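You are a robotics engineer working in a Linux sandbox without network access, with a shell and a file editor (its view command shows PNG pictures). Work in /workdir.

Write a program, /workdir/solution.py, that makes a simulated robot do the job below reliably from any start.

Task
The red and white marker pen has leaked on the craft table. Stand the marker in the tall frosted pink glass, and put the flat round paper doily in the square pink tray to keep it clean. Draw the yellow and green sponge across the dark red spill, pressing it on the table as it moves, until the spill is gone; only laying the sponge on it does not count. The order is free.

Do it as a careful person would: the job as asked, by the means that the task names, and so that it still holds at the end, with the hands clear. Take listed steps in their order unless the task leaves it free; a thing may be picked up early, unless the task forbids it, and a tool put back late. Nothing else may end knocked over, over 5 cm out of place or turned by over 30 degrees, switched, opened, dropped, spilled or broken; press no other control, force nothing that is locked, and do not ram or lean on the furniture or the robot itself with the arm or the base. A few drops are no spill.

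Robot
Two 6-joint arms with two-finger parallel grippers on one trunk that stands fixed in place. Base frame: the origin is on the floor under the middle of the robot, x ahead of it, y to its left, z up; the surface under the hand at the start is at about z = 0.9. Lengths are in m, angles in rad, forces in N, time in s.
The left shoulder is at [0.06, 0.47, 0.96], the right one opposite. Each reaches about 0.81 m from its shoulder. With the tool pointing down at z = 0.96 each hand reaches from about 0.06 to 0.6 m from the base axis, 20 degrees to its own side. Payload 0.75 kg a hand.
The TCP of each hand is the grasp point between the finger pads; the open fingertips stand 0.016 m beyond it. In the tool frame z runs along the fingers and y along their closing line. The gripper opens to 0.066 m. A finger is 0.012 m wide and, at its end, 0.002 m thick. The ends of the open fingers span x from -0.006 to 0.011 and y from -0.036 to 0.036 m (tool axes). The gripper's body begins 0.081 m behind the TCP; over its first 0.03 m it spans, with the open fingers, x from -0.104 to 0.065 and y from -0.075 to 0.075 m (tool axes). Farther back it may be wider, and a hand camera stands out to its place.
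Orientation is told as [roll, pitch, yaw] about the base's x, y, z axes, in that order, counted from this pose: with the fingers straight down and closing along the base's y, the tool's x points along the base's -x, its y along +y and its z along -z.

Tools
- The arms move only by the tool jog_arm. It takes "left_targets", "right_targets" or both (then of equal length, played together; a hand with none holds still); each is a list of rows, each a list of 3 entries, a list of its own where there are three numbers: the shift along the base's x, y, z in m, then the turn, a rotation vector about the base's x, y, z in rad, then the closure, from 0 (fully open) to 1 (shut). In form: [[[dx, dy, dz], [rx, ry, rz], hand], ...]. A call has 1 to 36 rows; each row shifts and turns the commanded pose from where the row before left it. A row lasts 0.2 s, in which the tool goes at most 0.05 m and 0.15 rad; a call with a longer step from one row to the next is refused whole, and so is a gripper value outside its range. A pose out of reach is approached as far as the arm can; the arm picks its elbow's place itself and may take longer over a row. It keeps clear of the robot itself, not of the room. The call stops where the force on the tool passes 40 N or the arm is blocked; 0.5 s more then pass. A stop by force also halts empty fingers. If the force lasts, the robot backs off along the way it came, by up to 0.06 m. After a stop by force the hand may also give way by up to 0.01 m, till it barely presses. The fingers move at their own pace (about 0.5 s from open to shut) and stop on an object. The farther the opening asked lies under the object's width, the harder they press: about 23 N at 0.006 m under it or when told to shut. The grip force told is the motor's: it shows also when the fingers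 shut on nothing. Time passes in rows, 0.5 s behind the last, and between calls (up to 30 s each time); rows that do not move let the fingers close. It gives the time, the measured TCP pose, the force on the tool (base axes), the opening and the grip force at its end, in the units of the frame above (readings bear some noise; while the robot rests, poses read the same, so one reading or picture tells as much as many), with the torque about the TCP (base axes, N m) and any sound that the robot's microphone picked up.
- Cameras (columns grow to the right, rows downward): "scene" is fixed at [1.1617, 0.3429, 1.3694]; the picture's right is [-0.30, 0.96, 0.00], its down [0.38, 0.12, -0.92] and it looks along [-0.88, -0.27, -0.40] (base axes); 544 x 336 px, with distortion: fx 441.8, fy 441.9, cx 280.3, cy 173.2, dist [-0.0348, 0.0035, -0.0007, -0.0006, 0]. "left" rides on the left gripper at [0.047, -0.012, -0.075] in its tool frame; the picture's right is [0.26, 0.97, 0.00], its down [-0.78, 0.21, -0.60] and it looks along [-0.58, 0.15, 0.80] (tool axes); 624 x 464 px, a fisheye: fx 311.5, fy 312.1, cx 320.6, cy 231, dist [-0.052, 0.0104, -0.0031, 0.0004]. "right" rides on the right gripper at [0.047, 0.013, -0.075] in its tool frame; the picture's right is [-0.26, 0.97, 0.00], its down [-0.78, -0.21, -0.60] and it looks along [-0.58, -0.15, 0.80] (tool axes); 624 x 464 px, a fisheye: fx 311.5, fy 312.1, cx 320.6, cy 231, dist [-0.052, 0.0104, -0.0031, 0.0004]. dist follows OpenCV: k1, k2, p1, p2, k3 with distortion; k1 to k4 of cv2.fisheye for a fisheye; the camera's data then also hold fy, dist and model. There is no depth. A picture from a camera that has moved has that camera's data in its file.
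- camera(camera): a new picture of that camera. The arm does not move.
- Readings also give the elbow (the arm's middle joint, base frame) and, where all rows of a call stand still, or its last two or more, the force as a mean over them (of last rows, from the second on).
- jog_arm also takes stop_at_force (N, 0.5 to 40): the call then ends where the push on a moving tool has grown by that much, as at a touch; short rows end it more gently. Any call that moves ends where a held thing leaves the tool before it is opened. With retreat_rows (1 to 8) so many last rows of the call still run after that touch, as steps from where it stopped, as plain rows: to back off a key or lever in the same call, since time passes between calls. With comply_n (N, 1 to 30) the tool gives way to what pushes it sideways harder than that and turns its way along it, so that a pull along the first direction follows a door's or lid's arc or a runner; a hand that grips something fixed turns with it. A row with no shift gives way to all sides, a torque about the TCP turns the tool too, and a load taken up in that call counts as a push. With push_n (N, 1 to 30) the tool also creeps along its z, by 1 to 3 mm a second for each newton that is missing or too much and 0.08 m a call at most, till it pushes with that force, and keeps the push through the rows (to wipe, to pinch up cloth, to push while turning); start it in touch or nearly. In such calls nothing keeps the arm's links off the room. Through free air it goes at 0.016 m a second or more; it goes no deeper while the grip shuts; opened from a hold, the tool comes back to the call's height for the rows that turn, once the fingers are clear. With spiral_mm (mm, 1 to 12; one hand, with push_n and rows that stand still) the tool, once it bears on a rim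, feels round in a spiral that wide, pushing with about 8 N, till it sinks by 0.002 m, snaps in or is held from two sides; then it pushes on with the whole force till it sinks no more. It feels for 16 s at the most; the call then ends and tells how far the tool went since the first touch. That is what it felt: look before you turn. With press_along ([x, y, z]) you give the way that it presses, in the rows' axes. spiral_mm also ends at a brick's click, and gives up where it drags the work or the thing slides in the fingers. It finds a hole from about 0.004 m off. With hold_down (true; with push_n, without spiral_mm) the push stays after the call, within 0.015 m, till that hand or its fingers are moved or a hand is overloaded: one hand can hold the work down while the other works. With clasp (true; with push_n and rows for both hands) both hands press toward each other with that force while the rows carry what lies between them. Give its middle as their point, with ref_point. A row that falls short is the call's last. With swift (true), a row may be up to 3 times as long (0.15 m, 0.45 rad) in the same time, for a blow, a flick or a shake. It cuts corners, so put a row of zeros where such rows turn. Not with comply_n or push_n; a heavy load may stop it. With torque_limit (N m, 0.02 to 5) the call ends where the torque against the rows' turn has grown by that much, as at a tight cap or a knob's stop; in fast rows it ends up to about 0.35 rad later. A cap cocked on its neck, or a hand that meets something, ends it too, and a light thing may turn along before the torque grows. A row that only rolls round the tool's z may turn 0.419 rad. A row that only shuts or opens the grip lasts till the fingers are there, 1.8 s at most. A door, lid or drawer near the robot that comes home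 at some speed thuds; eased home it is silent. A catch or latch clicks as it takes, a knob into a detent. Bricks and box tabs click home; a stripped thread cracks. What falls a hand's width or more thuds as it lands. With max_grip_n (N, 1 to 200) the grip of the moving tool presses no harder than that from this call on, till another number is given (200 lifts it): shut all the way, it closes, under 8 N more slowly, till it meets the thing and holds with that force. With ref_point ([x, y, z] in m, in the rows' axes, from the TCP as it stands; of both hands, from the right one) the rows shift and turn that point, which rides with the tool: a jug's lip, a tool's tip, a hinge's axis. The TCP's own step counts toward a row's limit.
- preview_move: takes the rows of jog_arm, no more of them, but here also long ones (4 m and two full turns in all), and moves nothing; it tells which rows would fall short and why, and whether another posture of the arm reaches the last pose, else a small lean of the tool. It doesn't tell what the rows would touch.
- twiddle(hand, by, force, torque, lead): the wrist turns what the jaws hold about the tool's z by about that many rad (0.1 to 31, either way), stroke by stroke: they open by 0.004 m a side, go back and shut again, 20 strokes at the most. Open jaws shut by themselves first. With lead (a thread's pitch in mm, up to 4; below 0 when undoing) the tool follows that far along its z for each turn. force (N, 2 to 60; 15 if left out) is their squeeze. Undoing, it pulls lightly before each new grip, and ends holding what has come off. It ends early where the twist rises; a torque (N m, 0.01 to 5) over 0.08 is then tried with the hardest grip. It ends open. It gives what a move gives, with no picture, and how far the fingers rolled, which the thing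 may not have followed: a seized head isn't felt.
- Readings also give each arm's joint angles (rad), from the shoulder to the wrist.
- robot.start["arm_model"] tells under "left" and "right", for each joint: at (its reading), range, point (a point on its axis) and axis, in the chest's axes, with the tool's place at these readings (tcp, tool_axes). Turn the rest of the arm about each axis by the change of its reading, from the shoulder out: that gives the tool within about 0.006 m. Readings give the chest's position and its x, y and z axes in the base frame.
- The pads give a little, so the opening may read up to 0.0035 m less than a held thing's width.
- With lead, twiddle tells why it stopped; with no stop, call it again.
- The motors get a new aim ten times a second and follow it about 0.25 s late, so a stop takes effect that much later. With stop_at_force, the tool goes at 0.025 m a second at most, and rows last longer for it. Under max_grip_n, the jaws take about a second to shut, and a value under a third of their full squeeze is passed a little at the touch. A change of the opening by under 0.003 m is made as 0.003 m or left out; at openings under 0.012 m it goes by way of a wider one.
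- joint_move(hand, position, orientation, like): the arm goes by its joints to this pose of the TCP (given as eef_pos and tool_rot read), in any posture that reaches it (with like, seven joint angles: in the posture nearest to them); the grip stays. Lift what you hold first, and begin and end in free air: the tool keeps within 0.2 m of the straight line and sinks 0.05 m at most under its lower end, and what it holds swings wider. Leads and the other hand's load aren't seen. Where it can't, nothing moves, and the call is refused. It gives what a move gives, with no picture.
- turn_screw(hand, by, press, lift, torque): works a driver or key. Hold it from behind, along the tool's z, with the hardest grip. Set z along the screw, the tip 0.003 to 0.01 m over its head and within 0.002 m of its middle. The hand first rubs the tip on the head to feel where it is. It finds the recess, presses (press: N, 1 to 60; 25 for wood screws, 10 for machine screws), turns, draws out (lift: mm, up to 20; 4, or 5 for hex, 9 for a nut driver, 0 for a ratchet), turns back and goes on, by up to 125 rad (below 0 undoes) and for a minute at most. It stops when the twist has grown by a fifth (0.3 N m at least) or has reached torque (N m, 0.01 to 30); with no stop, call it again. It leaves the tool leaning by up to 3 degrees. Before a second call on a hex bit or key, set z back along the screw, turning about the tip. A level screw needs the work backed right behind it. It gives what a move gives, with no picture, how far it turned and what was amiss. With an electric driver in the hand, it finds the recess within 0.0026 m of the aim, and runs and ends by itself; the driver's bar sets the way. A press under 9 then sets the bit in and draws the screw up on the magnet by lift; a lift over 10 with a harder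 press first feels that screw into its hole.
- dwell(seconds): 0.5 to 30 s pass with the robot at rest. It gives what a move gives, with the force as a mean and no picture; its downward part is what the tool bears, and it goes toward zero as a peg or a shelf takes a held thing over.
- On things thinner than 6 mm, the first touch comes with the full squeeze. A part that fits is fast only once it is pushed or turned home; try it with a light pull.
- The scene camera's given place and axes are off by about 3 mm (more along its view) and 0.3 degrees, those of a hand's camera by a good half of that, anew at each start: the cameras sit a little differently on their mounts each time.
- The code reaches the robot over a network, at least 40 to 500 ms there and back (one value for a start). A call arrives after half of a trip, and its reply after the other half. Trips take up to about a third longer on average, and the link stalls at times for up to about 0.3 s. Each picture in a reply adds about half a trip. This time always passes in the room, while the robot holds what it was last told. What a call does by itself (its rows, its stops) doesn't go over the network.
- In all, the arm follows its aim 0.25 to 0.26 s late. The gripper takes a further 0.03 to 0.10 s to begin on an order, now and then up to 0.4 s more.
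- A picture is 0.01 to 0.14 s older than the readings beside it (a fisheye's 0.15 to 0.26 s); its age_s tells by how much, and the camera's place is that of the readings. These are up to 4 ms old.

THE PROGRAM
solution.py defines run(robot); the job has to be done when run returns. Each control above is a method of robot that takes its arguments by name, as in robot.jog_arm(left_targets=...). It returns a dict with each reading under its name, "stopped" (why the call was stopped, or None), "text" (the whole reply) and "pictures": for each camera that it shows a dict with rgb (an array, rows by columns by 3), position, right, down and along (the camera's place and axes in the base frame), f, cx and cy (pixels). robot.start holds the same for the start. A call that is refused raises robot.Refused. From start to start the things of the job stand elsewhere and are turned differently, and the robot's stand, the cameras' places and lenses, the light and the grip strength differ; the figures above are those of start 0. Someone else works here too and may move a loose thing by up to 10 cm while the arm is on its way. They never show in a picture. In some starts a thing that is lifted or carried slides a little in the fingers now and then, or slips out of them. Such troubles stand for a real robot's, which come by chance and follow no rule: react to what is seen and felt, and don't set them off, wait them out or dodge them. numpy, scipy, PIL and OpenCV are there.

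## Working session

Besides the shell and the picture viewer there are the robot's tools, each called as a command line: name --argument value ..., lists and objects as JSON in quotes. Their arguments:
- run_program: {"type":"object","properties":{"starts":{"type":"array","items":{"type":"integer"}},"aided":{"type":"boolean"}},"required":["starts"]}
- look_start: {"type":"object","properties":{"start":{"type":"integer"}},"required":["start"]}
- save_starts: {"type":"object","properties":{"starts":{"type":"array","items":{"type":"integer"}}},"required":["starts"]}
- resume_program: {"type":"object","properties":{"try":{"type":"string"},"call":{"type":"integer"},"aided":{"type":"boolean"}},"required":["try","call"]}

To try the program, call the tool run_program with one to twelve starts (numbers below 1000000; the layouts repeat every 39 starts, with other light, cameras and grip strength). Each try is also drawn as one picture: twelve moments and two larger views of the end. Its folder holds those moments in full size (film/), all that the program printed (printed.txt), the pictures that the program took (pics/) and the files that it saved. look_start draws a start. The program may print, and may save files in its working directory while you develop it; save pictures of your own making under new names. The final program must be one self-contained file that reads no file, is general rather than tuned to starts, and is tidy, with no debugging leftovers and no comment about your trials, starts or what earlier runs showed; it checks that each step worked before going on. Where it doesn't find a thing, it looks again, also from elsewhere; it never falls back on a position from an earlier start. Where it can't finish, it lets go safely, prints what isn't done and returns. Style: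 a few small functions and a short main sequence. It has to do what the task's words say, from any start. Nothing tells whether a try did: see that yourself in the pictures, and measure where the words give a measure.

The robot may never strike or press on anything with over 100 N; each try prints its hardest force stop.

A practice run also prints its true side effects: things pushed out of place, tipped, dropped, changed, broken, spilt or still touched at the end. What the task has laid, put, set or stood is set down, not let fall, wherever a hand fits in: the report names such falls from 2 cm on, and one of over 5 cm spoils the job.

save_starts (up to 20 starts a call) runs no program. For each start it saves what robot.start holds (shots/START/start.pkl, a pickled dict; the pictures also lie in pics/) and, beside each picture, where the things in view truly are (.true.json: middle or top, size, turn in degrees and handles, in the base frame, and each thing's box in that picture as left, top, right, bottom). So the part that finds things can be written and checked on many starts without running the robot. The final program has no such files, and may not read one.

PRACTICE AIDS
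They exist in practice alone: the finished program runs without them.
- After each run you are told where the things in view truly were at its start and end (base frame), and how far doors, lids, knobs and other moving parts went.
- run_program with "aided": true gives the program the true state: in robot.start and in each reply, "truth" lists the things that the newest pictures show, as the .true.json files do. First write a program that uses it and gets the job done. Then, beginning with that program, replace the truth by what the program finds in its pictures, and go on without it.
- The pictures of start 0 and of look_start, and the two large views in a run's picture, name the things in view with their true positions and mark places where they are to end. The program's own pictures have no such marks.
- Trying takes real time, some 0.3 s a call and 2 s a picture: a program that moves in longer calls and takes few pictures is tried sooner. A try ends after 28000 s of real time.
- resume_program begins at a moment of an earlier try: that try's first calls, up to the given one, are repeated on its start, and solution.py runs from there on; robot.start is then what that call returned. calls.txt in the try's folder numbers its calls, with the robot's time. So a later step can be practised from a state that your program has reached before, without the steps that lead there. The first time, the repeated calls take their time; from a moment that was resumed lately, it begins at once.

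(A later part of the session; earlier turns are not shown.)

View /workdir/pics/v.png

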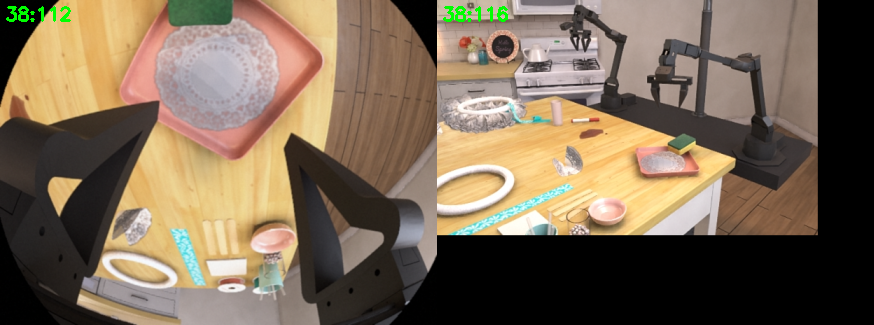

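```bash
cd /workdir; ls; wc -l src/*.py; cat mk.sh; cat src/a_core.py
```

```text
ba.py
ba2.py
ba3.py
ba4.py
baT_0.pkl
baT_1.pkl
baT_12.pkl
baT_22.pkl
ba_0.pkl
ba_1.pkl
ba_12.pkl
ba_22.pkl
col.pkl
dev.py
ed.py
emb.py
ev.py
fitbox.py
kin.py
lay.py
lg.sh
mk.sh
mock.py
off.py
ov.py
pen.py
pics
pk.py
pv.py
rg.sh
runs
shots
sim
solution.py
sq.sh
src
src_v1
src_v2
src_v3
src_v4
start0
t.py
tilt.py
x1.py
xlib.py
  298 src/a_core.py
  158 src/b_find.py
  193 src/c_plan.py
  336 src/d_steps.py
  232 src/e_doily.py
   34 src/x_e1.py
   24 src/x_e10.py
   18 src/x_e11.py
   23 src/x_e12.py
   15 src/x_e13.py
   10 src/x_e14.py
   10 src/x_e15.py
   31 src/x_e2.py
   48 src/x_e3.py
   33 src/x_e4.py
    9 src/x_e5.py
    9 src/x_e6.py
   18 src/x_e7.py
   30 src/x_e8.py
   15 src/x_e9.py
   19 src/x_lib.py
   32 src/x_main.py
    9 src/x_survey.py
   12 src/y_emb.py
   55 src/z_log.py
 1671 total
#!/bin/bash
cd /workdir; cat src/a_core.py src/b_find.py src/c_plan.py src/d_steps.py src/e_doily.py ${1:+src/y_emb.py src/x_lib.py} src/${1:-x_main}.py src/z_log.py > solution.py; python3 -c "import solution"
"""Stand the marker in the glass, wipe up the spill, and lay the doily in the tray."""
import itertools
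from collections import namedtuple

import cv2
import numpy as np
from scipy import ndimage
from scipy.optimize import least_squares, minimize
from scipy.spatial.transform import Rotation

TABLE, PLATFORM = 0.9, 0.833  # heights of the table and of the board that bears the arms
UP = np.array([0.0, 0.0, 1.0])
SIDES = {"left": 1, "right": -1}
UPPER_ARM, FOREARM, HAND, ELBOW_BEND = 0.3058, 0.3, 0.2, 0.196
LOWEST, HIGHEST = np.array([(-2.9, 2.9), (-1.2, 1.15), (0.75, 2.8), (-2.8, 2.8), (0.25, 2.1), (-2.95, 2.95)]).T  # joints
FULL_OPENING, FINGERTIP = 0.066, 0.016


class Failed(Exception):
    """A step did not work; the text says why."""


# ---------------------------------------------------------------- geometry

def turn(x, y, z):
    return Rotation.from_rotvec([x, y, z]).as_matrix()


def toward(heading):
    return np.array([np.cos(heading), np.sin(heading), 0.0])


def bearing(vector):
    return np.arctan2(vector[1], vector[0])


def angle(start, end):
    """The turn about the vertical from one direction to another."""
    return (bearing(end) - bearing(start) + np.pi) % (2 * np.pi) - np.pi


def at_height(point, z):
    return np.array([point[0], point[1], z])


def attitude(heading, lean=0.0, roll=0.0):
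    """Tool axes: fingers down, leaning their tips to the heading, rolled about themselves."""
    return turn(0, 0, heading) @ turn(0, np.pi - lean, 0) @ turn(0, 0, roll)


def shoulder(side):
    return np.array([0.06, 0.47 * SIDES[side], 0.96])


def forward(side, q):
    """Position and axes of the tool at these joint angles."""
    upper = Rotation.from_euler("ZY", [q[0], q[1] + ELBOW_BEND]).as_matrix()
    fore = Rotation.from_euler("ZY", [q[0], q[1] + q[2]]).as_matrix()
    axes = fore @ Rotation.from_euler("ZYZ", q[3:]).as_matrix()
    return shoulder(side) + UPPER_ARM * upper[:, 2] + FOREARM * fore[:, 2] + HAND * axes[:, 2], axes


def inverse(side, position, axes, least_bend=0.0):
    """Joint angles that bring the tool to this pose, or as near as it gets with the elbow bent that much."""
    wrist = position - HAND * axes[:, 2] - shoulder(side)
    cosine = (wrist @ wrist - UPPER_ARM ** 2 - FOREARM ** 2) / (2 * UPPER_ARM * FOREARM)
    elbow = max(np.arccos(np.clip(cosine, -1, 1)), least_bend)
    lift = (np.arctan2(np.hypot(*wrist[:2]), wrist[2])
            - np.arctan2(FOREARM * np.sin(elbow), UPPER_ARM + FOREARM * np.cos(elbow)))
    fore = Rotation.from_euler("ZY", [bearing(wrist), lift + elbow]).as_matrix()
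    hand = Rotation.from_matrix(fore.T @ axes).as_euler("ZYZ")
    return np.r_[bearing(wrist), lift - ELBOW_BEND, elbow + ELBOW_BEND, hand]


def ease(side, position, axes):
    """How far this pose keeps from the arm's limits, in rad; below zero it is out of reach."""
    q = inverse(side, position, axes)
    return min(*(q - LOWEST), *(HIGHEST - q))


# ---------------------------------------------------------------- arms and cameras

class Arm:
    """One arm, moved in true coordinates once its errors are known."""

    def __init__(self, robot, side):
        self.robot, self.side, self.reading = robot, side, robot.start
        self.errors = np.zeros(12)  # six joint zeros, then the camera's shift and turn on its mount
        self.opening, self.parked = FULL_OPENING, False
        self.held, self.source = None, None  # the name of the thing in the hand, and the pose it was taken at
        self.load = []  # balls (x, y, z, radius) in the tool's axes that fill that thing

    def joints(self):
        axes = Rotation.from_euler("xyz", self.reading[self.side + "_tool_rot"]).as_matrix() @ attitude(0)
        return inverse(self.side, np.array(self.reading[self.side + "_eef_pos"]), axes)

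    def pose(self):
        return forward(self.side, self.joints() + self.errors[:6])

    def width(self):
        return self.reading[self.side + "_grip_width"]

    def holding(self):
        return self.width() > self.opening + 0.0006

    def play(self, rows):
        self.parked = False
        for first in range(0, len(rows), 36):
            targets = [[shift.tolist(), spin.tolist(), 1 - self.opening / FULL_OPENING]
                       for shift, spin in rows[first:first + 36]]
            self.reading = self.robot.jog_arm(**{self.side + "_targets": targets})
            if self.reading["stopped"]:
                raise Failed(f"the {self.side} arm stopped: {self.reading['stopped']}")

    def move(self, position, axes=None, step=0.04):
        """Go straight to a pose, turning the hand the way that its joints allow."""
        axes = self.pose()[1] if axes is None else axes
        first, last = self.joints(), inverse(self.side, np.array(position), axes, 0.55) - self.errors[:6]
        last = np.clip(last, LOWEST - 0.05, HIGHEST + 0.05)
        shift = forward(self.side, last)[0] - forward(self.side, first)[0]
        for count in itertools.count(int(np.linalg.norm(shift) / step) + 1):
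            way = Rotation.from_matrix([forward(self.side, q)[1] for q in np.linspace(first, last, count + 1)])
            spins = way[1:] * way[:-1].inv()
            if spins.magnitude().max() < 0.13:
                break
        self.play([(shift / count, spin) for spin in spins.as_rotvec()])

    def settle(self, position, axes=None, within=0.003, step=0.02):
        """Move, then correct what the soft joints have left over, unless the hand has come to bear on something."""
        axes = self.pose()[1] if axes is None else axes
        for _ in range(5):
            self.move(position, axes, step)
            if np.linalg.norm(self.pose()[0] - position) < within or self.reading[self.side + "_contact_force"][2] > 17:
                break

    def shift(self, by, step=0.02):
        self.move(self.pose()[0] + by, step=step)

    def rest(self, rows=2):
        self.play([(np.zeros(3), np.zeros(3))] * rows)

    def open(self, opening=FULL_OPENING):
        self.opening = opening
        self.rest(4)

    def take(self, name, points, radius, opening=0.0):
        """Close the fingers on a thing, which balls of this radius round these points fill."""
        self.open(opening)
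        if not self.holding():
            raise Failed(f"the fingers missed the {name}")
        self.held, self.source = name, self.pose()
        self.load = [(*point, radius) for point in (np.array(points) - self.source[0]) @ self.source[1]]

    def press(self, position, axes):
        """Bear on the table with the fingers shut."""
        self.open(0)
        self.settle(position + 0.006 * UP, axes)
        self.shift(-0.017 * UP, step=0.005)

    def park(self):
        if not self.parked:
            self.move(at_height(self.pose()[0], max(self.pose()[0][2], 1.12)))
            self.move((0.28, 0.45 * SIDES[self.side], 1.2), attitude(0))
            self.parked = True

    def look(self):
        self.rest()
        return View(self, self.robot.camera(camera=self.side)["pictures"][self.side])


class View:
    """A picture of a hand's camera, placed by the arm's present calibration."""

    def __init__(self, arm, picture):
        self.arm, self.rgb, self.joints = arm, np.ascontiguousarray(picture["rgb"]), arm.joints()
        self.focal, self.middle = np.array([picture["f"], picture["fy"]]), np.array([picture["cx"], picture["cy"]])
        self.distortion = np.array(picture["dist"], float)
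        position, axes = forward(arm.side, self.joints)
        told = np.array([picture["right"], picture["down"], picture["along"]]).T
        self.mount = axes.T @ (picture["position"] - position), Rotation.from_matrix(axes.T @ told).as_matrix()
        self.free, self.colours = self.unhidden(), None

    def pose(self, errors=None):
        errors = self.arm.errors if errors is None else errors
        position, axes = forward(self.arm.side, self.joints + errors[:6])
        return position + axes @ (self.mount[0] + errors[6:9]), axes @ turn(*errors[9:]) @ self.mount[1]

    def pixels(self, points, errors=None):
        place, axes = self.pose(errors)
        local = (np.asarray(points) - place) @ axes
        radius = np.hypot(local[..., 0], local[..., 1]) + 1e-9
        slant = np.minimum(np.arctan2(radius, local[..., 2]), 1.5)
        bent = slant * np.polyval([*self.distortion[::-1], 1], slant ** 2)
        return local[..., :2] * (bent / radius)[..., None] * self.focal + self.middle

    def unhidden(self):
        """The part of the picture that lies within the lens and is covered neither by a finger nor by the load."""
        position, axes = forward(self.arm.side, self.joints + self.arm.errors[:6])
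        free = np.zeros(self.rgb.shape[:2], np.uint8)
        cv2.circle(free, tuple(self.middle.astype(int).tolist()), int(self.focal[0]), 1, -1)
        for sign in (-1, 1):
            corners = np.array([(x, sign * (self.arm.width() / 2 + y), z)
                                for z, xs, ys in ((0.019, (-0.008, 0.013), (-0.002, 0.005)),
                                                  (-0.04, (-0.012, 0.022), (-0.003, 0.034)),
                                                  (-0.08, (-0.012, 0.022), (-0.003, 0.06)))
                                for x in xs for y in ys])
            for a, b, c in itertools.combinations(corners, 3):
                rim = np.concatenate([np.linspace(p, q, 6) for p, q in ((a, b), (b, c), (c, a))])
                cv2.fillPoly(free, [self.pixels(position + rim @ axes.T).astype(np.int32)], 0)
        free |= cv2.erode((self.rgb[..., 0] > 160).astype(np.uint8), np.ones((7, 7)))  # the fingers are dark
        for *middle, radius in self.arm.load:
            size = self.focal[0] * radius / np.linalg.norm(middle - self.mount[0])
            cv2.circle(free, tuple(self.pixels(position + axes @ middle).astype(int).tolist()), int(size), 0, -1)
        return free

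    def sample(self, image, points):
        """The image's values where these points (rows by columns by 3) show in it."""
        where = self.pixels(points).astype(np.float32)
        return cv2.remap(image, where[..., 0], where[..., 1], cv2.INTER_LINEAR)


def grid(low, high, pitch, z=TABLE):
    x, y = np.meshgrid(np.arange(low[0], high[0], pitch), np.arange(low[1], high[1], pitch), indexing="ij")
    return np.dstack([x, y, np.full_like(x, z)])


# ---------------------------------------------------------------- calibration

def landmarks(view):
    """Marks on the table top: their places, descriptors and rays in the camera's axes."""
    points = grid((0.2, -0.75), (0.85, 0.75), 0.0013)
    place, axes = view.pose()
    grey = cv2.cvtColor(view.sample(view.rgb, points), cv2.COLOR_RGB2GRAY)
    near = np.sum((points - place) ** 2, axis=2) < place[2] - TABLE
    usable = cv2.erode((view.sample(view.free, points) & (grey > 70) & near).astype(np.uint8), np.ones((15, 15)))
    sift = cv2.SIFT_create(contrastThreshold=0.008, edgeThreshold=12)
    upright = {mark.pt: cv2.KeyPoint(*mark.pt, mark.size, 0, mark.response, mark.octave)
               for mark in sift.detect(grey, usable) if mark.size < 25}
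    marks, descriptors = sift.compute(grey, list(upright.values()))
    spots = points[0, 0] + 0.0013 * np.array([(mark.pt[1], mark.pt[0], 0) for mark in marks]).reshape(-1, 3)
    return spots[:, :2], descriptors, (spots - place) @ axes


def shared_rays(one, other):
    """Pairs of rays to marks that both pictures show."""
    if min(len(one[0]), len(other[0])) < 10:
        return np.zeros((0, 2, 3))
    allowed = np.linalg.norm(one[0][:, None] - other[0], axis=2) < 0.1
    matches = cv2.BFMatcher().knnMatch(one[1], other[1], 2, allowed.astype(np.uint8))
    pairs = np.array([(m[0].queryIdx, m[0].trainIdx) for m in matches
                      if len(m) == 2 and m[0].distance < min(0.8 * m[1].distance, 330)])
    if len(pairs) >= 10:
        fits = cv2.findHomography(one[0][pairs[:, 0]], other[0][pairs[:, 1]], cv2.RANSAC, 0.002)[1]
        pairs = pairs[fits[:, 0] > 0] if fits is not None else []
    if len(pairs) < 10:
        return np.zeros((0, 2, 3))
    pairs = pairs[::len(pairs) // 40 + 1]
    return np.stack([one[2][pairs[:, 0]], other[2][pairs[:, 1]]], axis=1)


def calibrate(arms, views):
    """Fit the arms' errors so that all pictures agree on the table; returns the misfit in pixels."""
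    marks = [landmarks(view) for view in views]
    shared = {(i, j): shared_rays(marks[i], marks[j]) for i, j in itertools.combinations(range(len(views)), 2)}
    rays = np.concatenate(list(shared.values()))
    owners = np.repeat(list(shared), [len(pairs) for pairs in shared.values()], axis=0)
    spread = np.tile([0.014, 0.006, 0.006, 0.04, 0.04, 0.04, *[0.0012] * 3, *[0.003] * 3], len(arms))
    if len(rays) < 100:
        return np.inf

    def misfit(errors):
        poses = [view.pose(errors.reshape(-1, 12)[arms.index(view.arm)]) for view in views]
        places, axes = (np.array(part)[owners] for part in zip(*poses))
        sight = np.einsum("nkij,nkj->nki", axes, rays)
        sight *= ((TABLE - places[..., 2]) / sight[..., 2])[..., None]
        blur = np.linalg.norm(sight, axis=2) ** 1.5 / np.sqrt(places[..., 2] - TABLE) / views[0].focal[0]
        return (np.diff(places + sight, axis=1)[:, 0, :2] / np.hypot(*blur.T)[:, None]).ravel()

    errors, weights = np.zeros(len(spread)), 1.0
    for tolerance in (20, 5, 2, 1, 1):
        weights = 0.3 / np.hypot(1, misfit(errors) / tolerance)
        errors = least_squares(lambda e: np.r_[weights * misfit(e), e / spread], errors, x_scale=spread).x
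    for arm, own in zip(arms, errors.reshape(-1, 12)):
        arm.errors = own
    return np.median(np.abs(misfit(errors)))


def survey(arm, lower=0.0):
    """Pictures of this arm's half of the table, from postures that show up its errors."""
    sign, views = SIDES[arm.side], []
    for x, y, z, heading, lean in ((0.25, 0.40, 1.20, 0.0, 0.0), (0.43, 0.42, 1.17, 0.0, 0.2),
                                   (0.40, 0.33, 1.15, -1.7, -0.3), (0.40, 0.17, 1.13, -0.3, 0.25),
                                   (0.27, 0.10, 1.14, 0.0, 0.0), (0.37, 0.04, 1.10, -1.2, 0.35),
                                   (0.36, 0.17, 1.17, 1.2, -0.5), (0.33, 0.28, 1.19, 1.5, -1.1)):
        arm.move((x, sign * y, z - lower), attitude(sign * heading, lean))
        views.append(arm.look())
    arm.park()
    return views
```

```bash
cd /workdir; cat src/e_doily.py; cat src/x_main.py
```

```text
# ---------------------------------------------------------------- the doily

INSIDE_EDGE = 0.042  # how far from the table's edge the doily's middle is to lie for the pinch


def sideways(heading, pitch):
    """Tool axes with the fingers one above the other, pointing to the heading and down by the pitch."""
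    return attitude(heading, np.pi / 2 - pitch, np.pi / 2)


def edge_pinches(place, edge):
    """Pinches on the part of a doily at this place that hangs over the table's edge."""
    for heading in line(-0.5, 0.5, 11):
        axes = sideways(heading, 0.25)
        tips = place - toward(heading) * (place[0] - edge + 0.012 + 0.01 * abs(heading)) / np.cos(heading)
        position, offset = tips - FINGERTIP * axes[:, 2], -0.055 * toward(heading)
        if min(ease("left", position + step, axes) for step in (offset, 0.1 * UP)) > 0.1:
            yield Option(position, axes, offset, -0.3 * abs(heading))


def doily_route(table):
    """Points on a way from the doily to the table's edge: one that needs little cleared away, and is short."""
    doily, home = table.things["doily"], table.homes.get("tray", table.things["tray"])

    def worth(way):
        gaps = {name: thing.gap(way).min() - DOILY_RADIUS for name, thing in table.things.items()}
        return (min(gaps["glass"], gaps["marker"], 0.03), min(home.gap(way[-1]) - DOILY_RADIUS, 0.015),
                int(gaps["sponge"] > 0.012) + int(gaps["tray"] > 0.012), -np.linalg.norm(way[-1] - way[0]))

    ends = [np.array([table.edge + INSIDE_EDGE, y, TABLE]) for y in np.arange(-0.15, 0.3, 0.01)]
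    return max((np.linspace(doily.place, end, 12) for end in ends if any(edge_pinches(end, table.edge))), key=worth)


def doily_presses(doily, goal):
    """Poses with the fingertips on the doily's middle, from which they can slide it to the goal."""
    radial = bearing((doily.place + goal) / 2 - shoulder("left"))
    for askew, lean in itertools.product((0, -0.5, 0.5), (0.0, 0.15, 0.3, 0.45, 0.6)):
        axes = attitude(radial + askew, lean)
        position = doily.place - axes @ (0.011, 0, FINGERTIP)
        if ease("left", position + goal - doily.place, axes) > 0.1:
            yield Option(position, axes, -0.06 * axes[:, 2], -0.3 * lean - 0.1 * abs(askew))


def slide_doily(table, goal):
    arm, planned = table.left, table.things["doily"]
    position, axes = table.approach(arm, "doily", lambda doily: doily_presses(doily, goal))
    doily = table.things["doily"]
    if doily.is_near(planned, 0.02, 1):
        arm.press(position, axes)
        for _ in range(2):
            arm.shift(at_height(position + goal - doily.place - arm.pose()[0], 0), step=0.012)
        arm.shift(0.07 * UP)
        arm.open()
        table.things["doily"] = Thing("doily", goal)


def clear_of(places, thing, margin):
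    """Whether a doily at these places keeps that far from the thing."""
    return np.min(thing.gap(places)) > DOILY_RADIUS + margin


def free_doily(table):
    """Draw the sponge off the doily, unless a tug shows that the doily clings to it."""
    while on_doily(table):
        spot = table.find(table.left, "doily").place
        if not clear_of(spot, table.find(table.left, "tray"), 0.004):
            move_thing(table, "tray", table.free_place("tray", lambda goal: clear_of(spot, goal, 0.03)))
        sponge = table.things["sponge"]
        off = table.free_place("sponge", lambda goal: goal.gap(spot) > sponge.gap(spot) + 0.02
                               and drawing_arm(table, sponge, goal))
        before, after = stroke(table, drawing_arm(table, sponge, off), off)
        if after.gap(spot) < before.gap(spot) + 0.012:
            raise Failed("the sponge does not follow the fingers")
        if on_doily(table) and after.gap(table.things["doily"].place) < before.gap(spot) + 0.006:
            print("The doily clings to the sponge: the two are moved together, and the sponge stays on the tray's rim")
            table.homes["sponge"] = after
            return


def doily_to_edge(table):
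    """Clear a way and slide the doily along it, until it hangs over the table's edge."""
    for _ in range(8):
        doily = table.find(table.left, "doily")
        if doily.place[0] < table.edge + INSIDE_EDGE + 0.012 and any(edge_pinches(doily.place, table.edge)):
            return
        tray, sponge = table.find(table.left, "tray"), table.things["sponge"]
        route = doily_route(table)
        dev("route", route[-1])
        if not clear_of(route, tray, 0.004):
            move_thing(table, "tray", table.free_place("tray", lambda goal: clear_of(route, goal, 0.015)))
        elif not clear_of(route, sponge, 0.004):
            draw_sponge(table, table.free_place("sponge", lambda goal: clear_of(route, goal, 0.025)
                                                and drawing_arm(table, sponge, goal)))
        else:
            slide_doily(table, route[-1])
    raise Failed("the doily could not be slid to the table's edge")


def pinch(table, arm, options, opening):
    """Bring the open fingers over and under what hangs over the edge; returns how far the doily's middle lies ahead."""
    arm.open(opening)
    position, axes, offset, _ = table.best(arm, options, "sponge" if on_doily(table) else None)
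    table.travel(arm, position + offset + 0.05 * UP, axes)
    arm.settle(position + offset, axes, within=0.004)
    arm.settle(position, axes, step=0.012)
    return np.linalg.norm((table.things["doily"].place - position - FINGERTIP * axes[:, 2])[:2])


def disc(middle, *directions):
    """Points that fill a doily which lies along these two directions."""
    return middle + np.concatenate([ring(radius, int(500 * radius)) for radius in (0.08, 0.055, 0.03)]) @ directions


def pick_doily(table, arm):
    ahead = pinch(table, arm, edge_pinches(table.find(arm, "doily").place, table.edge), 0.045)
    position, axes = arm.pose()
    arm.take("doily", disc(position + (FINGERTIP + ahead) * axes[:, 2], axes[:, 0], axes[:, 2]), 0.007)
    arm.shift(0.07 * UP + 0.016 * toward(bearing(axes[:, 2])))
    return ahead


def layings(tray, ahead):
    """Poses at which the held doily slopes down onto the middle of the tray."""
    for askew in np.arange(0.15, 2.2, 0.15):
        heading = bearing(tray.place - shoulder("left")) + askew
        axes = sideways(heading, 0.7)
        position = tray.place - ahead * toward(heading) + 0.022 * UP - FINGERTIP * axes[:, 2]
        yield Option(position, axes, 0.13 * UP, -0.1 * abs(askew - 1.1))


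def lay_doily(table, arm, ahead):
    position, axes = table.approach(arm, "tray", lambda tray: layings(tray, ahead))
    arm.settle(position + 0.07 * UP, axes, within=0.005)
    arm.settle(position, axes, step=0.01)
    if not arm.holding():
        raise Failed("the doily has slipped out of the fingers")
    table.let_go(arm, 0.02)
    arm.shift(-0.045 * toward(bearing(axes[:, 2])) + 0.025 * UP, step=0.008)
    arm.shift(0.08 * UP)
    arm.open()


def doily_in_tray(table):
    """Whether the doily shows well inside the tray, from two sides."""
    views = list(itertools.islice(table.looks(table.left, table.things["tray"].place), 2))
    tray = table.refit("tray", views, 0.03)
    doily = match("laid doily", views, tray.place - 0.05, tray.place + 0.05)
    dev("laid", doily, dev_doily())
    if doily.fit < 0.26 or np.abs(tray.local(doily.place)).max() > 0.025:
        return False
    table.things.update(tray=tray, doily=Thing("doily", doily.place))
    return True


def sponge_pinches(table, sponge, depth=0.008, slack=0.0):
    """The pinch, at least so deep, on a sponge that hangs over the table's edge with the doily behind it."""
    heading = bearing(train(table, sponge)[1].place - sponge.place)
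    axes, offset = sideways(heading, 0.25), -0.07 * toward(heading)
    back = (sponge.place[0] - table.edge + 0.007 + 0.01 * abs(heading)) / np.cos(heading)
    position = sponge.place - back * toward(heading) + 0.016 * UP - FINGERTIP * axes[:, 2]
    if (abs(heading) < 0.7 and sponge.gap(sponge.place - (back + depth) * toward(heading)) < 0
            and min(ease("left", position + step, axes) for step in (0, offset, 0.2 * UP)) > slack):
        yield Option(position, axes, offset, 0)


def pair_to_edge(table):
    """Draw the sponge, and the doily with it, until the sponge hangs over the table's edge."""
    home = table.homes.get("tray", table.things["tray"])
    for _ in range(4):
        sponge, doily = (table.find(table.left, name) for name in ("sponge", "doily"))
        if any(sponge_pinches(table, sponge)) and clear_of(doily.place, home, 0.004):
            return
        goals = [Thing("sponge", (table.edge + x, y), sponge.yaw + angle(doily.place - sponge.place, toward(heading)))
                 for x in (0.011, 0.018) for y in np.arange(-0.1, 0.2, 0.01) for heading in line(-0.4, 0.2, 7)]
        goals.sort(key=lambda goal: np.linalg.norm(goal.place - sponge.place) + 0.05 * abs(goal.yaw - sponge.yaw))
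        for goal in goals:
            if (any(sponge_pinches(table, goal, 0.011, 0.45)) and clear_of(train(table, goal)[1].place, home, 0.02)
                    and (arm := drawing_arm(table, sponge, goal))):
                stroke(table, arm, goal)
                break
    raise Failed("the sponge could not be drawn to the table's edge")


def swings(heading):
    """Offsets of the sponge from its place of rest, while the doily is let down from it onto its far rim."""
    return [2 * DOILY_RADIUS * (np.sin(slope) * UP + (1 - np.cos(slope)) * toward(heading)) for slope in line(1.2, 0, 7)]


def pair_layings(tray, ahead):
    """Poses at which the held sponge rests on a corner of the tray, and the doily inside it."""
    for corner, pitch in itertools.product(range(4), (0.45, 0.6, 0.75)):
        heading = tray.yaw + (corner + 0.5) * np.pi / 2
        axes, way = sideways(heading, pitch), swings(heading)
        position = tray.place - (ahead - 0.008) * toward(heading) + (0.034 + 0.035 * pitch) * UP - FINGERTIP * axes[:, 2]
        slack = min(ease("left", position + step, axes) for step in way)
        if slack > 0:
            yield Option(position, axes, way[0] + 0.05 * UP, min(slack, 0.25) - 0.5 * pitch)


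def carry_pair(table, arm):
    """Lift the sponge with the doily hanging from it, and let the doily down into the tray."""
    ahead = pinch(table, arm, sponge_pinches(table, table.things["sponge"]), FULL_OPENING)
    axes = arm.pose()[1]
    hanging = sideways(bearing(axes[:, 2]), 1.1)[:, 2]
    middle = table.things["doily"].place + DOILY_RADIUS * (hanging - toward(bearing(hanging)))
    arm.take("sponge", disc(middle, hanging, axes[:, 0]), 0.007, opening=0.012)
    arm.shift(0.2 * UP)
    position, axes = table.approach(arm, "tray", lambda tray: pair_layings(tray, ahead))
    for step in swings(bearing(axes[:, 2])):
        arm.settle(position + step, axes, within=0.006, step=0.012)
        dev("lower", dev_truth("sponge"), dev_doily())
    table.let_go(arm, 0.04)
    del table.homes["sponge"]
    arm.settle(position + 0.005 * UP, axes, step=0.005)
    arm.shift(-0.055 * axes[:, 2], step=0.008)
    arm.shift(0.1 * UP)
    arm.open()


def put_doily(table):
    if on_doily(table):
        pair_to_edge(table)
        tray_home(table)
        carry_pair(table, table.left)
    else:
        doily_to_edge(table)
        tray_home(table)
        lay_doily(table, table.left, pick_doily(table, table.left))
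    if not doily_in_tray(table):
        raise Failed("the doily does not lie in the tray")


# ---------------------------------------------------------------- the job

def attempt(table, step, what, tries=4):
    """Do a step, clearing the hands and trying again when it fails; tells whether it is done."""
    for _ in range(tries):
        try:
            step(table)
            return True
        except (Failed, table.left.robot.Refused) as trouble:
            print(f"Could not {what}: {trouble}")
        for _ in range(3):
            try:
                table.clear_hands()
                break
            except (Failed, table.left.robot.Refused) as trouble:
                print(f"Could not clear the hands: {trouble}")
    print(f"NOT DONE: {what}")
    return False


def run(robot):
    table = Table(robot)
    if attempt(table, Table.study, "find the things on the table", tries=2):
        attempt(table, stand_marker, "stand the marker in the glass")
        attempt(table, free_doily, "take the sponge off the doily")
        steps = [(put_doily, "put the doily in the tray"), (wipe_spill, "wipe up the spill")]
        for step, what in reversed(steps) if on_doily(table) else steps:
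            attempt(table, step, what)
        attempt(table, tidy_up, "put the tray and the sponge back")
        attempt(table, Table.clear_hands, "take the hands away")
```

```bash
cd /workdir; cat src/b_find.py src/c_plan.py
```

```text
# ---------------------------------------------------------------- finding things

def ramp(value, low, high):
    return np.clip((value - low) / (high - low), 0, 1)


def colours(rgb):
    """How much each pixel belongs to each kind of surface, from 0 to 1."""
    smooth = cv2.GaussianBlur(rgb.astype(np.float32), (0, 0), 0.8) + 5
    red, yellow = np.log(smooth[..., 0] / smooth[..., 1]), np.log(smooth[..., 1] / smooth[..., 2])
    tint, lit = yellow - red, ramp(smooth[..., 0], 80, 120)
    wood = ramp(tint, 0.05, 0.17) * ramp(red, -0.15, -0.05) * lit
    neutral = ramp(red, 0.32, 0.2) * ramp(red, -0.15, -0.05) * lit
    inky = ramp(yellow - 0.5 * red, -0.14, -0.06)
    return {"wood": wood,
            "green": ramp(red, -0.05, -0.25) * ramp(yellow, 0.08, 0.2),
            "red": ramp(red, 0.3, 0.55) * (1 - inky),
            "rosy": ramp(red, 0.18, 0.33) * ramp(tint, 0.05, -0.03),
            "ink": ramp(red, 0.3, 0.42) * inky * ramp(smooth[..., 1], 150, 120),
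            "pink": ramp(red, 0.08, 0.2) * ramp(tint, 0.05, -0.03) * lit,
            "white": ramp(np.log(np.abs(red) + 0.05), -0.6, -3) * lit,
            "pale": neutral * ramp(tint, 0.17, 0.05),
            "frosted": neutral * ramp(tint / np.median(np.r_[tint[wood > 0.9], 0.25]), 0.8, 0.25)}


def evidence(views, kind, points):
    """Whether the pictures show that kind of surface at these points: 1 yes, -1 no, 0 not seen."""
    total, weights = 0.0, 0.02
    for view in views:
        if view.colours is None:
            view.colours = colours(view.rgb)
        sight = view.pose()[0] - points
        steep = np.clip(sight[..., 2] / np.linalg.norm(sight, axis=2), 0, 1)
        weight = view.sample(view.free, points) * steep ** 3
        total, weights = total + weight * (2 * view.sample(view.colours[kind], points) - 1), weights + weight
    return total / weights


def line(start, end, count=8):
    return np.linspace(start, end, count)


def ring(radius, count=24):
    return radius * np.array([toward(a)[:2] for a in np.linspace(0, 2 * np.pi, count, endpoint=False)])


def box(half_length, half_width):
    """Points on the straight sides of a rectangle."""
    half = np.concatenate([line((-0.7 * half_length, half_width), (0.7 * half_length, half_width), 6),
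                           line((half_length, -0.7 * half_width), (half_length, 0.7 * half_width), 6)])
    return np.concatenate([half, -half])


# What each thing looks like: (kind of surface, height over the table, weight, points in its own axes).
LOOKS = {
    "marker": [("red", 0.009, 1.5, line((0.03, 0), (0.064, 0))), ("pale", 0.009, 1, line((-0.05, 0), (0.018, 0))),
               ("red", 0.009, 0.3, line((-0.064, 0), (-0.061, 0), 2)),
               ("wood", 0.009, -1, box(0.065, 0.006)), ("wood", 0.009, 1.5, box(0.071, 0.012))],
    "sponge": [("green", 0.029, 1, box(0.042, 0.027)), ("green", 0.029, 0.5, box(0.025, 0.012)),
               ("green", 0.029, -1, box(0.048, 0.033))],
    "tray": [("pink", 0.021, 1, box(0.096, 0.096)), ("wood", 0.021, -0.5, box(0.096, 0.096)),
             ("pink", 0.021, -1, box(0.104, 0.104)), ("wood", 0.004, -0.5, box(0.05, 0.05))],
    "doily": [("pale", 0, 1, ring(0.077, 36)), ("pale", 0, 0.5, ring(0.045)), ("wood", 0, 1.5, ring(0.087, 36))],
    "glass": [("frosted", z, sign * weight, ring(radius - sign * 0.002)) for sign in (1, -1)
              for z, radius, weight in ((0.003, 0.02, 1), (0.06, 0.023, 1), (0.115, 0.026, 3))],
    "laid doily": [("white", 0.004, 1, ring(0.03)), ("white", 0.004, 1, ring(0.075, 36)),
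                   ("white", 0.004, -2, ring(0.087, 36))],
    "standing marker": [("rosy", 0.138, 1, ring(0.004))],
}
SIZES = {"marker": (0.068, 0.009, 0.018, 0.005), "sponge": (0.045, 0.03, 0.032, 0.005),
         "tray": (0.1, 0.1, 0.022, 0.015), "doily": (0.085, 0.085, 0.001, 0.085),
         "glass": (0.026, 0.026, 0.115, 0.026), "standing marker": (0.015, 0.015, 0.142, 0.015)}
DOILY_RADIUS = SIZES["doily"][0]
SYMMETRY = {"marker": 2 * np.pi, "sponge": np.pi, "tray": np.pi / 2}
WORKSPACE = np.array([0.2, -0.62]), np.array([0.66, 0.56])


class Thing:
    """A thing's pose on the table; fit is the share of its looks that was found there."""

    def __init__(self, name, place, yaw=0.0, fit=1.0):
        self.name, self.place, self.yaw, self.fit = name, at_height(place, TABLE), yaw, fit

    def local(self, points):
        return (np.asarray(points) - self.place) @ turn(0, 0, self.yaw)

    def gap(self, points):
        """The distance of points from this thing, taken as an upright box with round corners."""
        half_length, half_width, height, corner = SIZES[self.name]
        local = self.local(points)
        beyond = np.abs(local[..., :2]) - (half_length - corner, half_width - corner)
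        aside = np.linalg.norm(np.maximum(beyond, 0), axis=-1) + np.minimum(beyond.max(axis=-1), 0) - corner
        above = local[..., 2] - height
        return np.where(above > 0, np.hypot(np.maximum(aside, 0), above), aside)

    def footprint(self):
        points = grid(self.place - 0.14, self.place + 0.14, 0.005).reshape(-1, 3)
        return points[self.gap(points) < 0]

    def is_near(self, other, distance, yaw):
        return np.linalg.norm(self.place - other.place) < distance and abs(self.yaw - other.yaw) < yaw


def match(name, views, low, high, covers=(), yaw=0.0, any_yaw=True):
    """The pose in this area, turned as little as may be from this yaw, at which a thing's looks best fit."""
    pitch, corner, layers = 0.002, np.array(low[:2]) - 0.14, {}
    for kind, z in {part[:2] for part in LOOKS[name]}:
        points = grid(corner, np.array(high[:2]) + 0.14, pitch, TABLE + z)
        layers[kind, z] = evidence(views, kind, points)
        for cover in covers:
            layers[kind, z][cover.gap(points) < 0.004] = 0
    parts = [(cv2.GaussianBlur(layers[kind, z], (0, 0), 1), weight, points) for kind, z, weight, points in LOOKS[name]]

    def scores(spots, yaw):
        total = 0
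        for layer, weight, points in parts:
            where = (spots[:, None] + points @ turn(0, 0, yaw)[:2, :2].T - corner) / pitch
            total += weight * ndimage.map_coordinates(layer, where.T, order=1).mean(axis=0)
        return total / sum(abs(weight) for _, weight, _ in parts)

    sweep = SYMMETRY.get(name, 0) * any_yaw
    spots = grid(low, np.array(high) + 0.001, 0.005)[..., :2].reshape(-1, 2)
    yaws = yaw + np.arange(-sweep / 2, sweep / 2 + 0.01, 0.13)
    for step, yaw_step in ((0.0015, 0.03), (0.0004, 0.008), (0, 0)):
        fits = np.array([scores(spots, yaw) for yaw in yaws])
        which, where = np.unravel_index(fits.argmax(), fits.shape)
        spot, yaw = spots[where], yaws[which]
        spots = spot + step * np.mgrid[-4:5, -4:5].reshape(2, -1).T
        yaws = yaw + yaw_step * np.arange(-4, 5) * (name in SYMMETRY)
    return Thing(name, spot, yaw, fits.max())


def ink_spots(views, low, high, covers):
    """The points of the table top in this area that are stained."""
    points = grid(low, high, 0.002)
    stained = evidence(views, "ink", points) > 0
    for cover in covers:
        stained &= cover.gap(points) > 0.015
    labels, count = ndimage.label(ndimage.binary_opening(stained))
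    return sorted((points[labels == label] for label in range(1, count + 1)), key=len, reverse=True)


def clutter(views, low, high, known):
    """The points in this area that are not bare table, leaving out the known things."""
    points = grid(low, high, 0.005)
    taken = ndimage.binary_opening(evidence(views, "wood", points) < -0.3)
    for thing in known:
        taken &= thing.gap(points) > 0.02
    return points[taken]


def near_edge(views, y):
    """The x at which the table begins."""
    points = grid((0.17, y - 0.25), (0.38, y + 0.25), 0.001)
    wood = ndimage.gaussian_filter1d(evidence(views, "wood", points).mean(axis=1), 2, order=1, mode="nearest")
    return points[wood.argmax(), 0, 0]


# ---------------------------------------------------------------- getting about

SURE = {"marker": 0.5, "sponge": 0.5, "tray": 0.45, "doily": 0.3, "glass": 0.19}
COVERS = {"doily": ("tray", "sponge"), "glass": ("tray",)}

# A pose for the hand, the offset that it comes from, and how well it suits.
Option = namedtuple("Option", "position axes offset liking")


def bulk(arm, position, axes, load=()):
    """Balls (middles, radii) that fill the hand, its load and the forearm at this pose; the fingers come first."""
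    hand = [(0.002, sign * (arm.width() / 2 + y), z, radius) for y, z, radius in
            ((0.002, 0.01, 0.008), (0.012, -0.025, 0.016), (0.02, -0.06, 0.024)) for sign in (-1, 1)]
    hand += [(0, -0.055, -0.096, 0.022), (0, 0.055, -0.096, 0.022), (0.042, 0, -0.096, 0.028), (-0.08, 0, -0.1, 0.028),
             (-0.03, 0, -0.105, 0.032), (0, 0, -0.15, 0.045), (0, 0, -HAND, 0.045), *load]
    hand, q = np.array(hand), inverse(arm.side, position, axes)
    elbow = shoulder(arm.side) + UPPER_ARM * turn(0, 0, q[0]) @ turn(0, q[1] + ELBOW_BEND, 0) @ UP
    forearm = np.linspace(position - HAND * axes[:, 2], elbow, 5)
    return np.concatenate([position + hand[:, :3] @ axes.T, forearm]), np.r_[hand[:, 3], [0.04] * 5]


def carried(position, axes, thing, goal):
    """Where a hand that grips the thing at this pose is when the thing has come to the goal."""
    spin = turn(0, 0, goal.yaw - thing.yaw)
    return goal.place + spin @ (position - thing.place), spin @ axes


class Table:
    """The two arms, and what they have seen on the table."""

    def __init__(self, robot):
        self.left, self.right = self.arms = [Arm(robot, side) for side in SIDES]
        self.things, self.homes = {}, {}  # where the things are, and where they were when first touched
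        self.edge = self.clutter = None
        self.spill = self.ink = None  # the points that were stained at first, and those still to be wiped

    def survey(self, lower=0.0):
        for arm in self.arms:
            arm.park()
        return [view for arm in self.arms if not arm.held for view in survey(arm, lower)]

    def study(self):
        """Calibrate the arms and find everything."""
        views = self.survey()
        if calibrate(self.arms, views) > 1:
            views += self.survey(0.02)
            if calibrate(self.arms, views) > 1:
                raise Failed("the arms could not be calibrated")
        for name in ("marker", "sponge", "tray", "glass", "doily"):
            self.things[name] = match(name, views, *WORKSPACE, self.covers(name))
        self.edge = near_edge(views, self.things["doily"].place[1])
        self.clutter = clutter(views, (self.edge + 0.015, -0.75), (0.8, 0.75), self.others())
        spots = ink_spots(views, (self.edge + 0.02, -0.5), (0.65, 0.5), self.others("glass", "doily"))
        if not spots:
            raise Failed("the spill was not found")
        self.spill = self.ink = spots[0]

    def nearer_arm(self, point):
        return self.left if point[1] > 0 else self.right

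    def other_arm(self, arm):
        return self.left if arm is self.right else self.right

    def covers(self, name):
        return [self.things[other] for other in COVERS.get(name, ())]

    def others(self, *names):
        return [thing for name, thing in self.things.items() if name not in names]

    def room(self, arm, poses, ignored=None, load=()):
        """The least gap that the arm leaves to the table and the things on it at these poses."""
        middles, radii = (np.array(part) for part in zip(*(bulk(arm, *pose, load) for pose in poses)))
        gaps = [np.min(thing.gap(middles) - radii) for thing in self.others("doily", arm.held, ignored)]
        ground = np.where(middles[..., 0] + radii > self.edge, TABLE, PLATFORM)
        return min(*gaps, np.min((middles[..., 2] - radii - ground)[:, 6:]))

    def travel(self, arm, position, axes, lowest=1.08):
        """With the other arm out of the way, go up, across as low as there is room for, and down to a pose."""
        self.other_arm(arm).park()
        start, first = arm.pose()
        turns = np.linspace(inverse(arm.side, start, first), inverse(arm.side, position, axes), 15)
        for z in np.arange(lowest, 1.25, 0.02):
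            ends = [at_height(end, max(end[2], z)) for end in (start, position)]
            way = [(spot, forward(arm.side, q)[1]) for spot, q in zip(np.linspace(*ends, 15), turns)]
            if self.room(arm, way, load=arm.load) > 0.025:
                break
        if ends[0][2] > start[2] + 0.005:
            arm.move(ends[0] + 0.015 * UP, first)
        arm.move(ends[1], axes)
        if ends[1][2] > position[2]:
            arm.move(position, axes)

    def looks(self, arm, point):
        """Pictures that show this point past the fingers, each from another side."""
        radial = bearing(point - shoulder(arm.side))
        for aside, least in ((0.0, -0.2), (0.8, 0.1), (-0.8, 0.1)):
            for lean, distance in itertools.product(np.arange(least, 0.8, 0.1), (0.3, 0.27, 0.33)):
                axes = attitude(radial + aside, lean)
                position = point - axes @ (0.047 - 0.2 * distance, 0, distance - 0.075)
                if ease(arm.side, position, axes) > 0.1 and position[2] > 1.08:
                    self.travel(arm, position, axes)
                    yield arm.look()
                    break

    def refit(self, name, views, reach):
        """The best fit for the thing in these pictures, within that reach of its last place."""
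        last = self.things[name]
        thing = match(name, views, last.place - reach, last.place + reach, self.covers(name), last.yaw, reach > 0)
        dev("fit", thing, len(views), reach)
        return thing

    def find(self, arm, name, least=1):
        """Look for the thing where it was, from several sides if need be, and then on the whole table."""
        for again in (False, True):
            if again:
                self.things[name] = match(name, self.survey(), *WORKSPACE, self.covers(name), self.things[name].yaw)
            views = []
            for view in self.looks(arm, self.things[name].place + UP * SIZES[name][2] / 2):
                views.append(view)
                if len(views) >= least and (thing := self.refit(name, views, 0.13)).fit > SURE[name]:
                    self.things[name] = thing
                    return thing
        raise Failed(f"the {name} was not found")

    def rate(self, arm, options, ignored=None):
        """The worth of the option that suits, is easy to reach and leaves room on the way in; and that option."""
        def worth(position, axes, offset, liking):
            slack = min(ease(arm.side, position, axes), ease(arm.side, position + offset, axes))
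            way = [(position + step, axes) for step in (0 * offset, offset / 2, offset, offset + 0.05 * UP)]
            room = self.room(arm, way, ignored) if slack > 0 else 0
            return liking + min(slack, 0.25) + 20 * min(room, 0.025) if room > 0.004 else -np.inf

        return max([(-np.inf, None)] + [(worth(*option), option) for option in options], key=lambda entry: entry[0])

    def best(self, arm, options, ignored=None):
        worth, option = self.rate(arm, options, ignored)
        if not option:
            raise Failed(f"the {arm.side} hand has no way to get there")
        dev("best", round(worth, 2), option.position, option.axes[:, 2].round(2))
        return option

    def free_place(self, name, suits):
        """The nearest place for this thing that suits and lies on bare table."""
        thing = self.things[name]
        for distance, heading in itertools.product(np.arange(0.02, 0.3, 0.015), np.arange(16) * np.pi / 8):
            goal = Thing(name, thing.place + distance * toward(heading), thing.yaw)
            if (goal.place[0] > min(self.edge + SIZES[name][0], thing.place[0] - 0.001)
                    and goal.gap(self.clutter).min() > 0.005
                    and all(other.gap(goal.footprint()).min() > 0.02 for other in self.others(name, "doily"))
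                    and suits(goal)):
                return goal
        raise Failed(f"there is no free place for the {name}")

    def approach(self, arm, name, options):
        """Stop short of the best of the thing's options, following it if it has been moved; returns that pose."""
        false_alarm = np.inf  # the fit of a close look that seemed poor though the thing had not been moved
        for _ in range(4):
            thing = self.things[name]
            position, axes, offset, _ = self.best(arm, options(thing), name)
            self.travel(arm, position + offset, axes)
            views = [arm.look()]
            here, around = self.refit(name, views, 0), self.refit(name, views, 0.05)
            if here.fit > min(max(around.fit - 0.03, SURE[name] / 2), 0.8 * false_alarm):
                if name in ("glass", "sponge") and here.fit > SURE[name]:
                    self.things[name] = here
                return carried(position, axes, thing, self.things[name])
            false_alarm = here.fit if self.find(arm, name).is_near(thing, 0.008, 0.1) else np.inf
        raise Failed(f"the {name} was not where it had been seen")

    def let_go(self, arm, opening=FULL_OPENING):
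        """Open the fingers, and note where the thing they held has got to."""
        if arm.held:
            (start, first), (position, axes), thing = arm.source, arm.pose(), self.things[arm.held]
            spin = axes @ first.T
            turned = angle(toward(thing.yaw), spin @ toward(thing.yaw))
            self.things[arm.held] = Thing(arm.held, position + spin @ (thing.place - start), thing.yaw + turned)
        arm.held, arm.load = None, []
        arm.open(opening)

    def clear_hands(self):
        """Put back whatever a hand still holds, and take the arms away."""
        for arm in self.arms:
            if arm.held and arm.holding():
                self.travel(arm, arm.source[0] + 0.03 * UP, arm.source[1], lowest=0.96)
                arm.settle(*arm.source, within=0.005, step=0.01)
            if not arm.parked:
                self.let_go(arm, min(arm.width() + 0.025, FULL_OPENING))
                if arm.pose()[0][2] < 1.06:
                    arm.shift(-0.06 * arm.pose()[1][:, 2])
                arm.open()
                arm.park()
```

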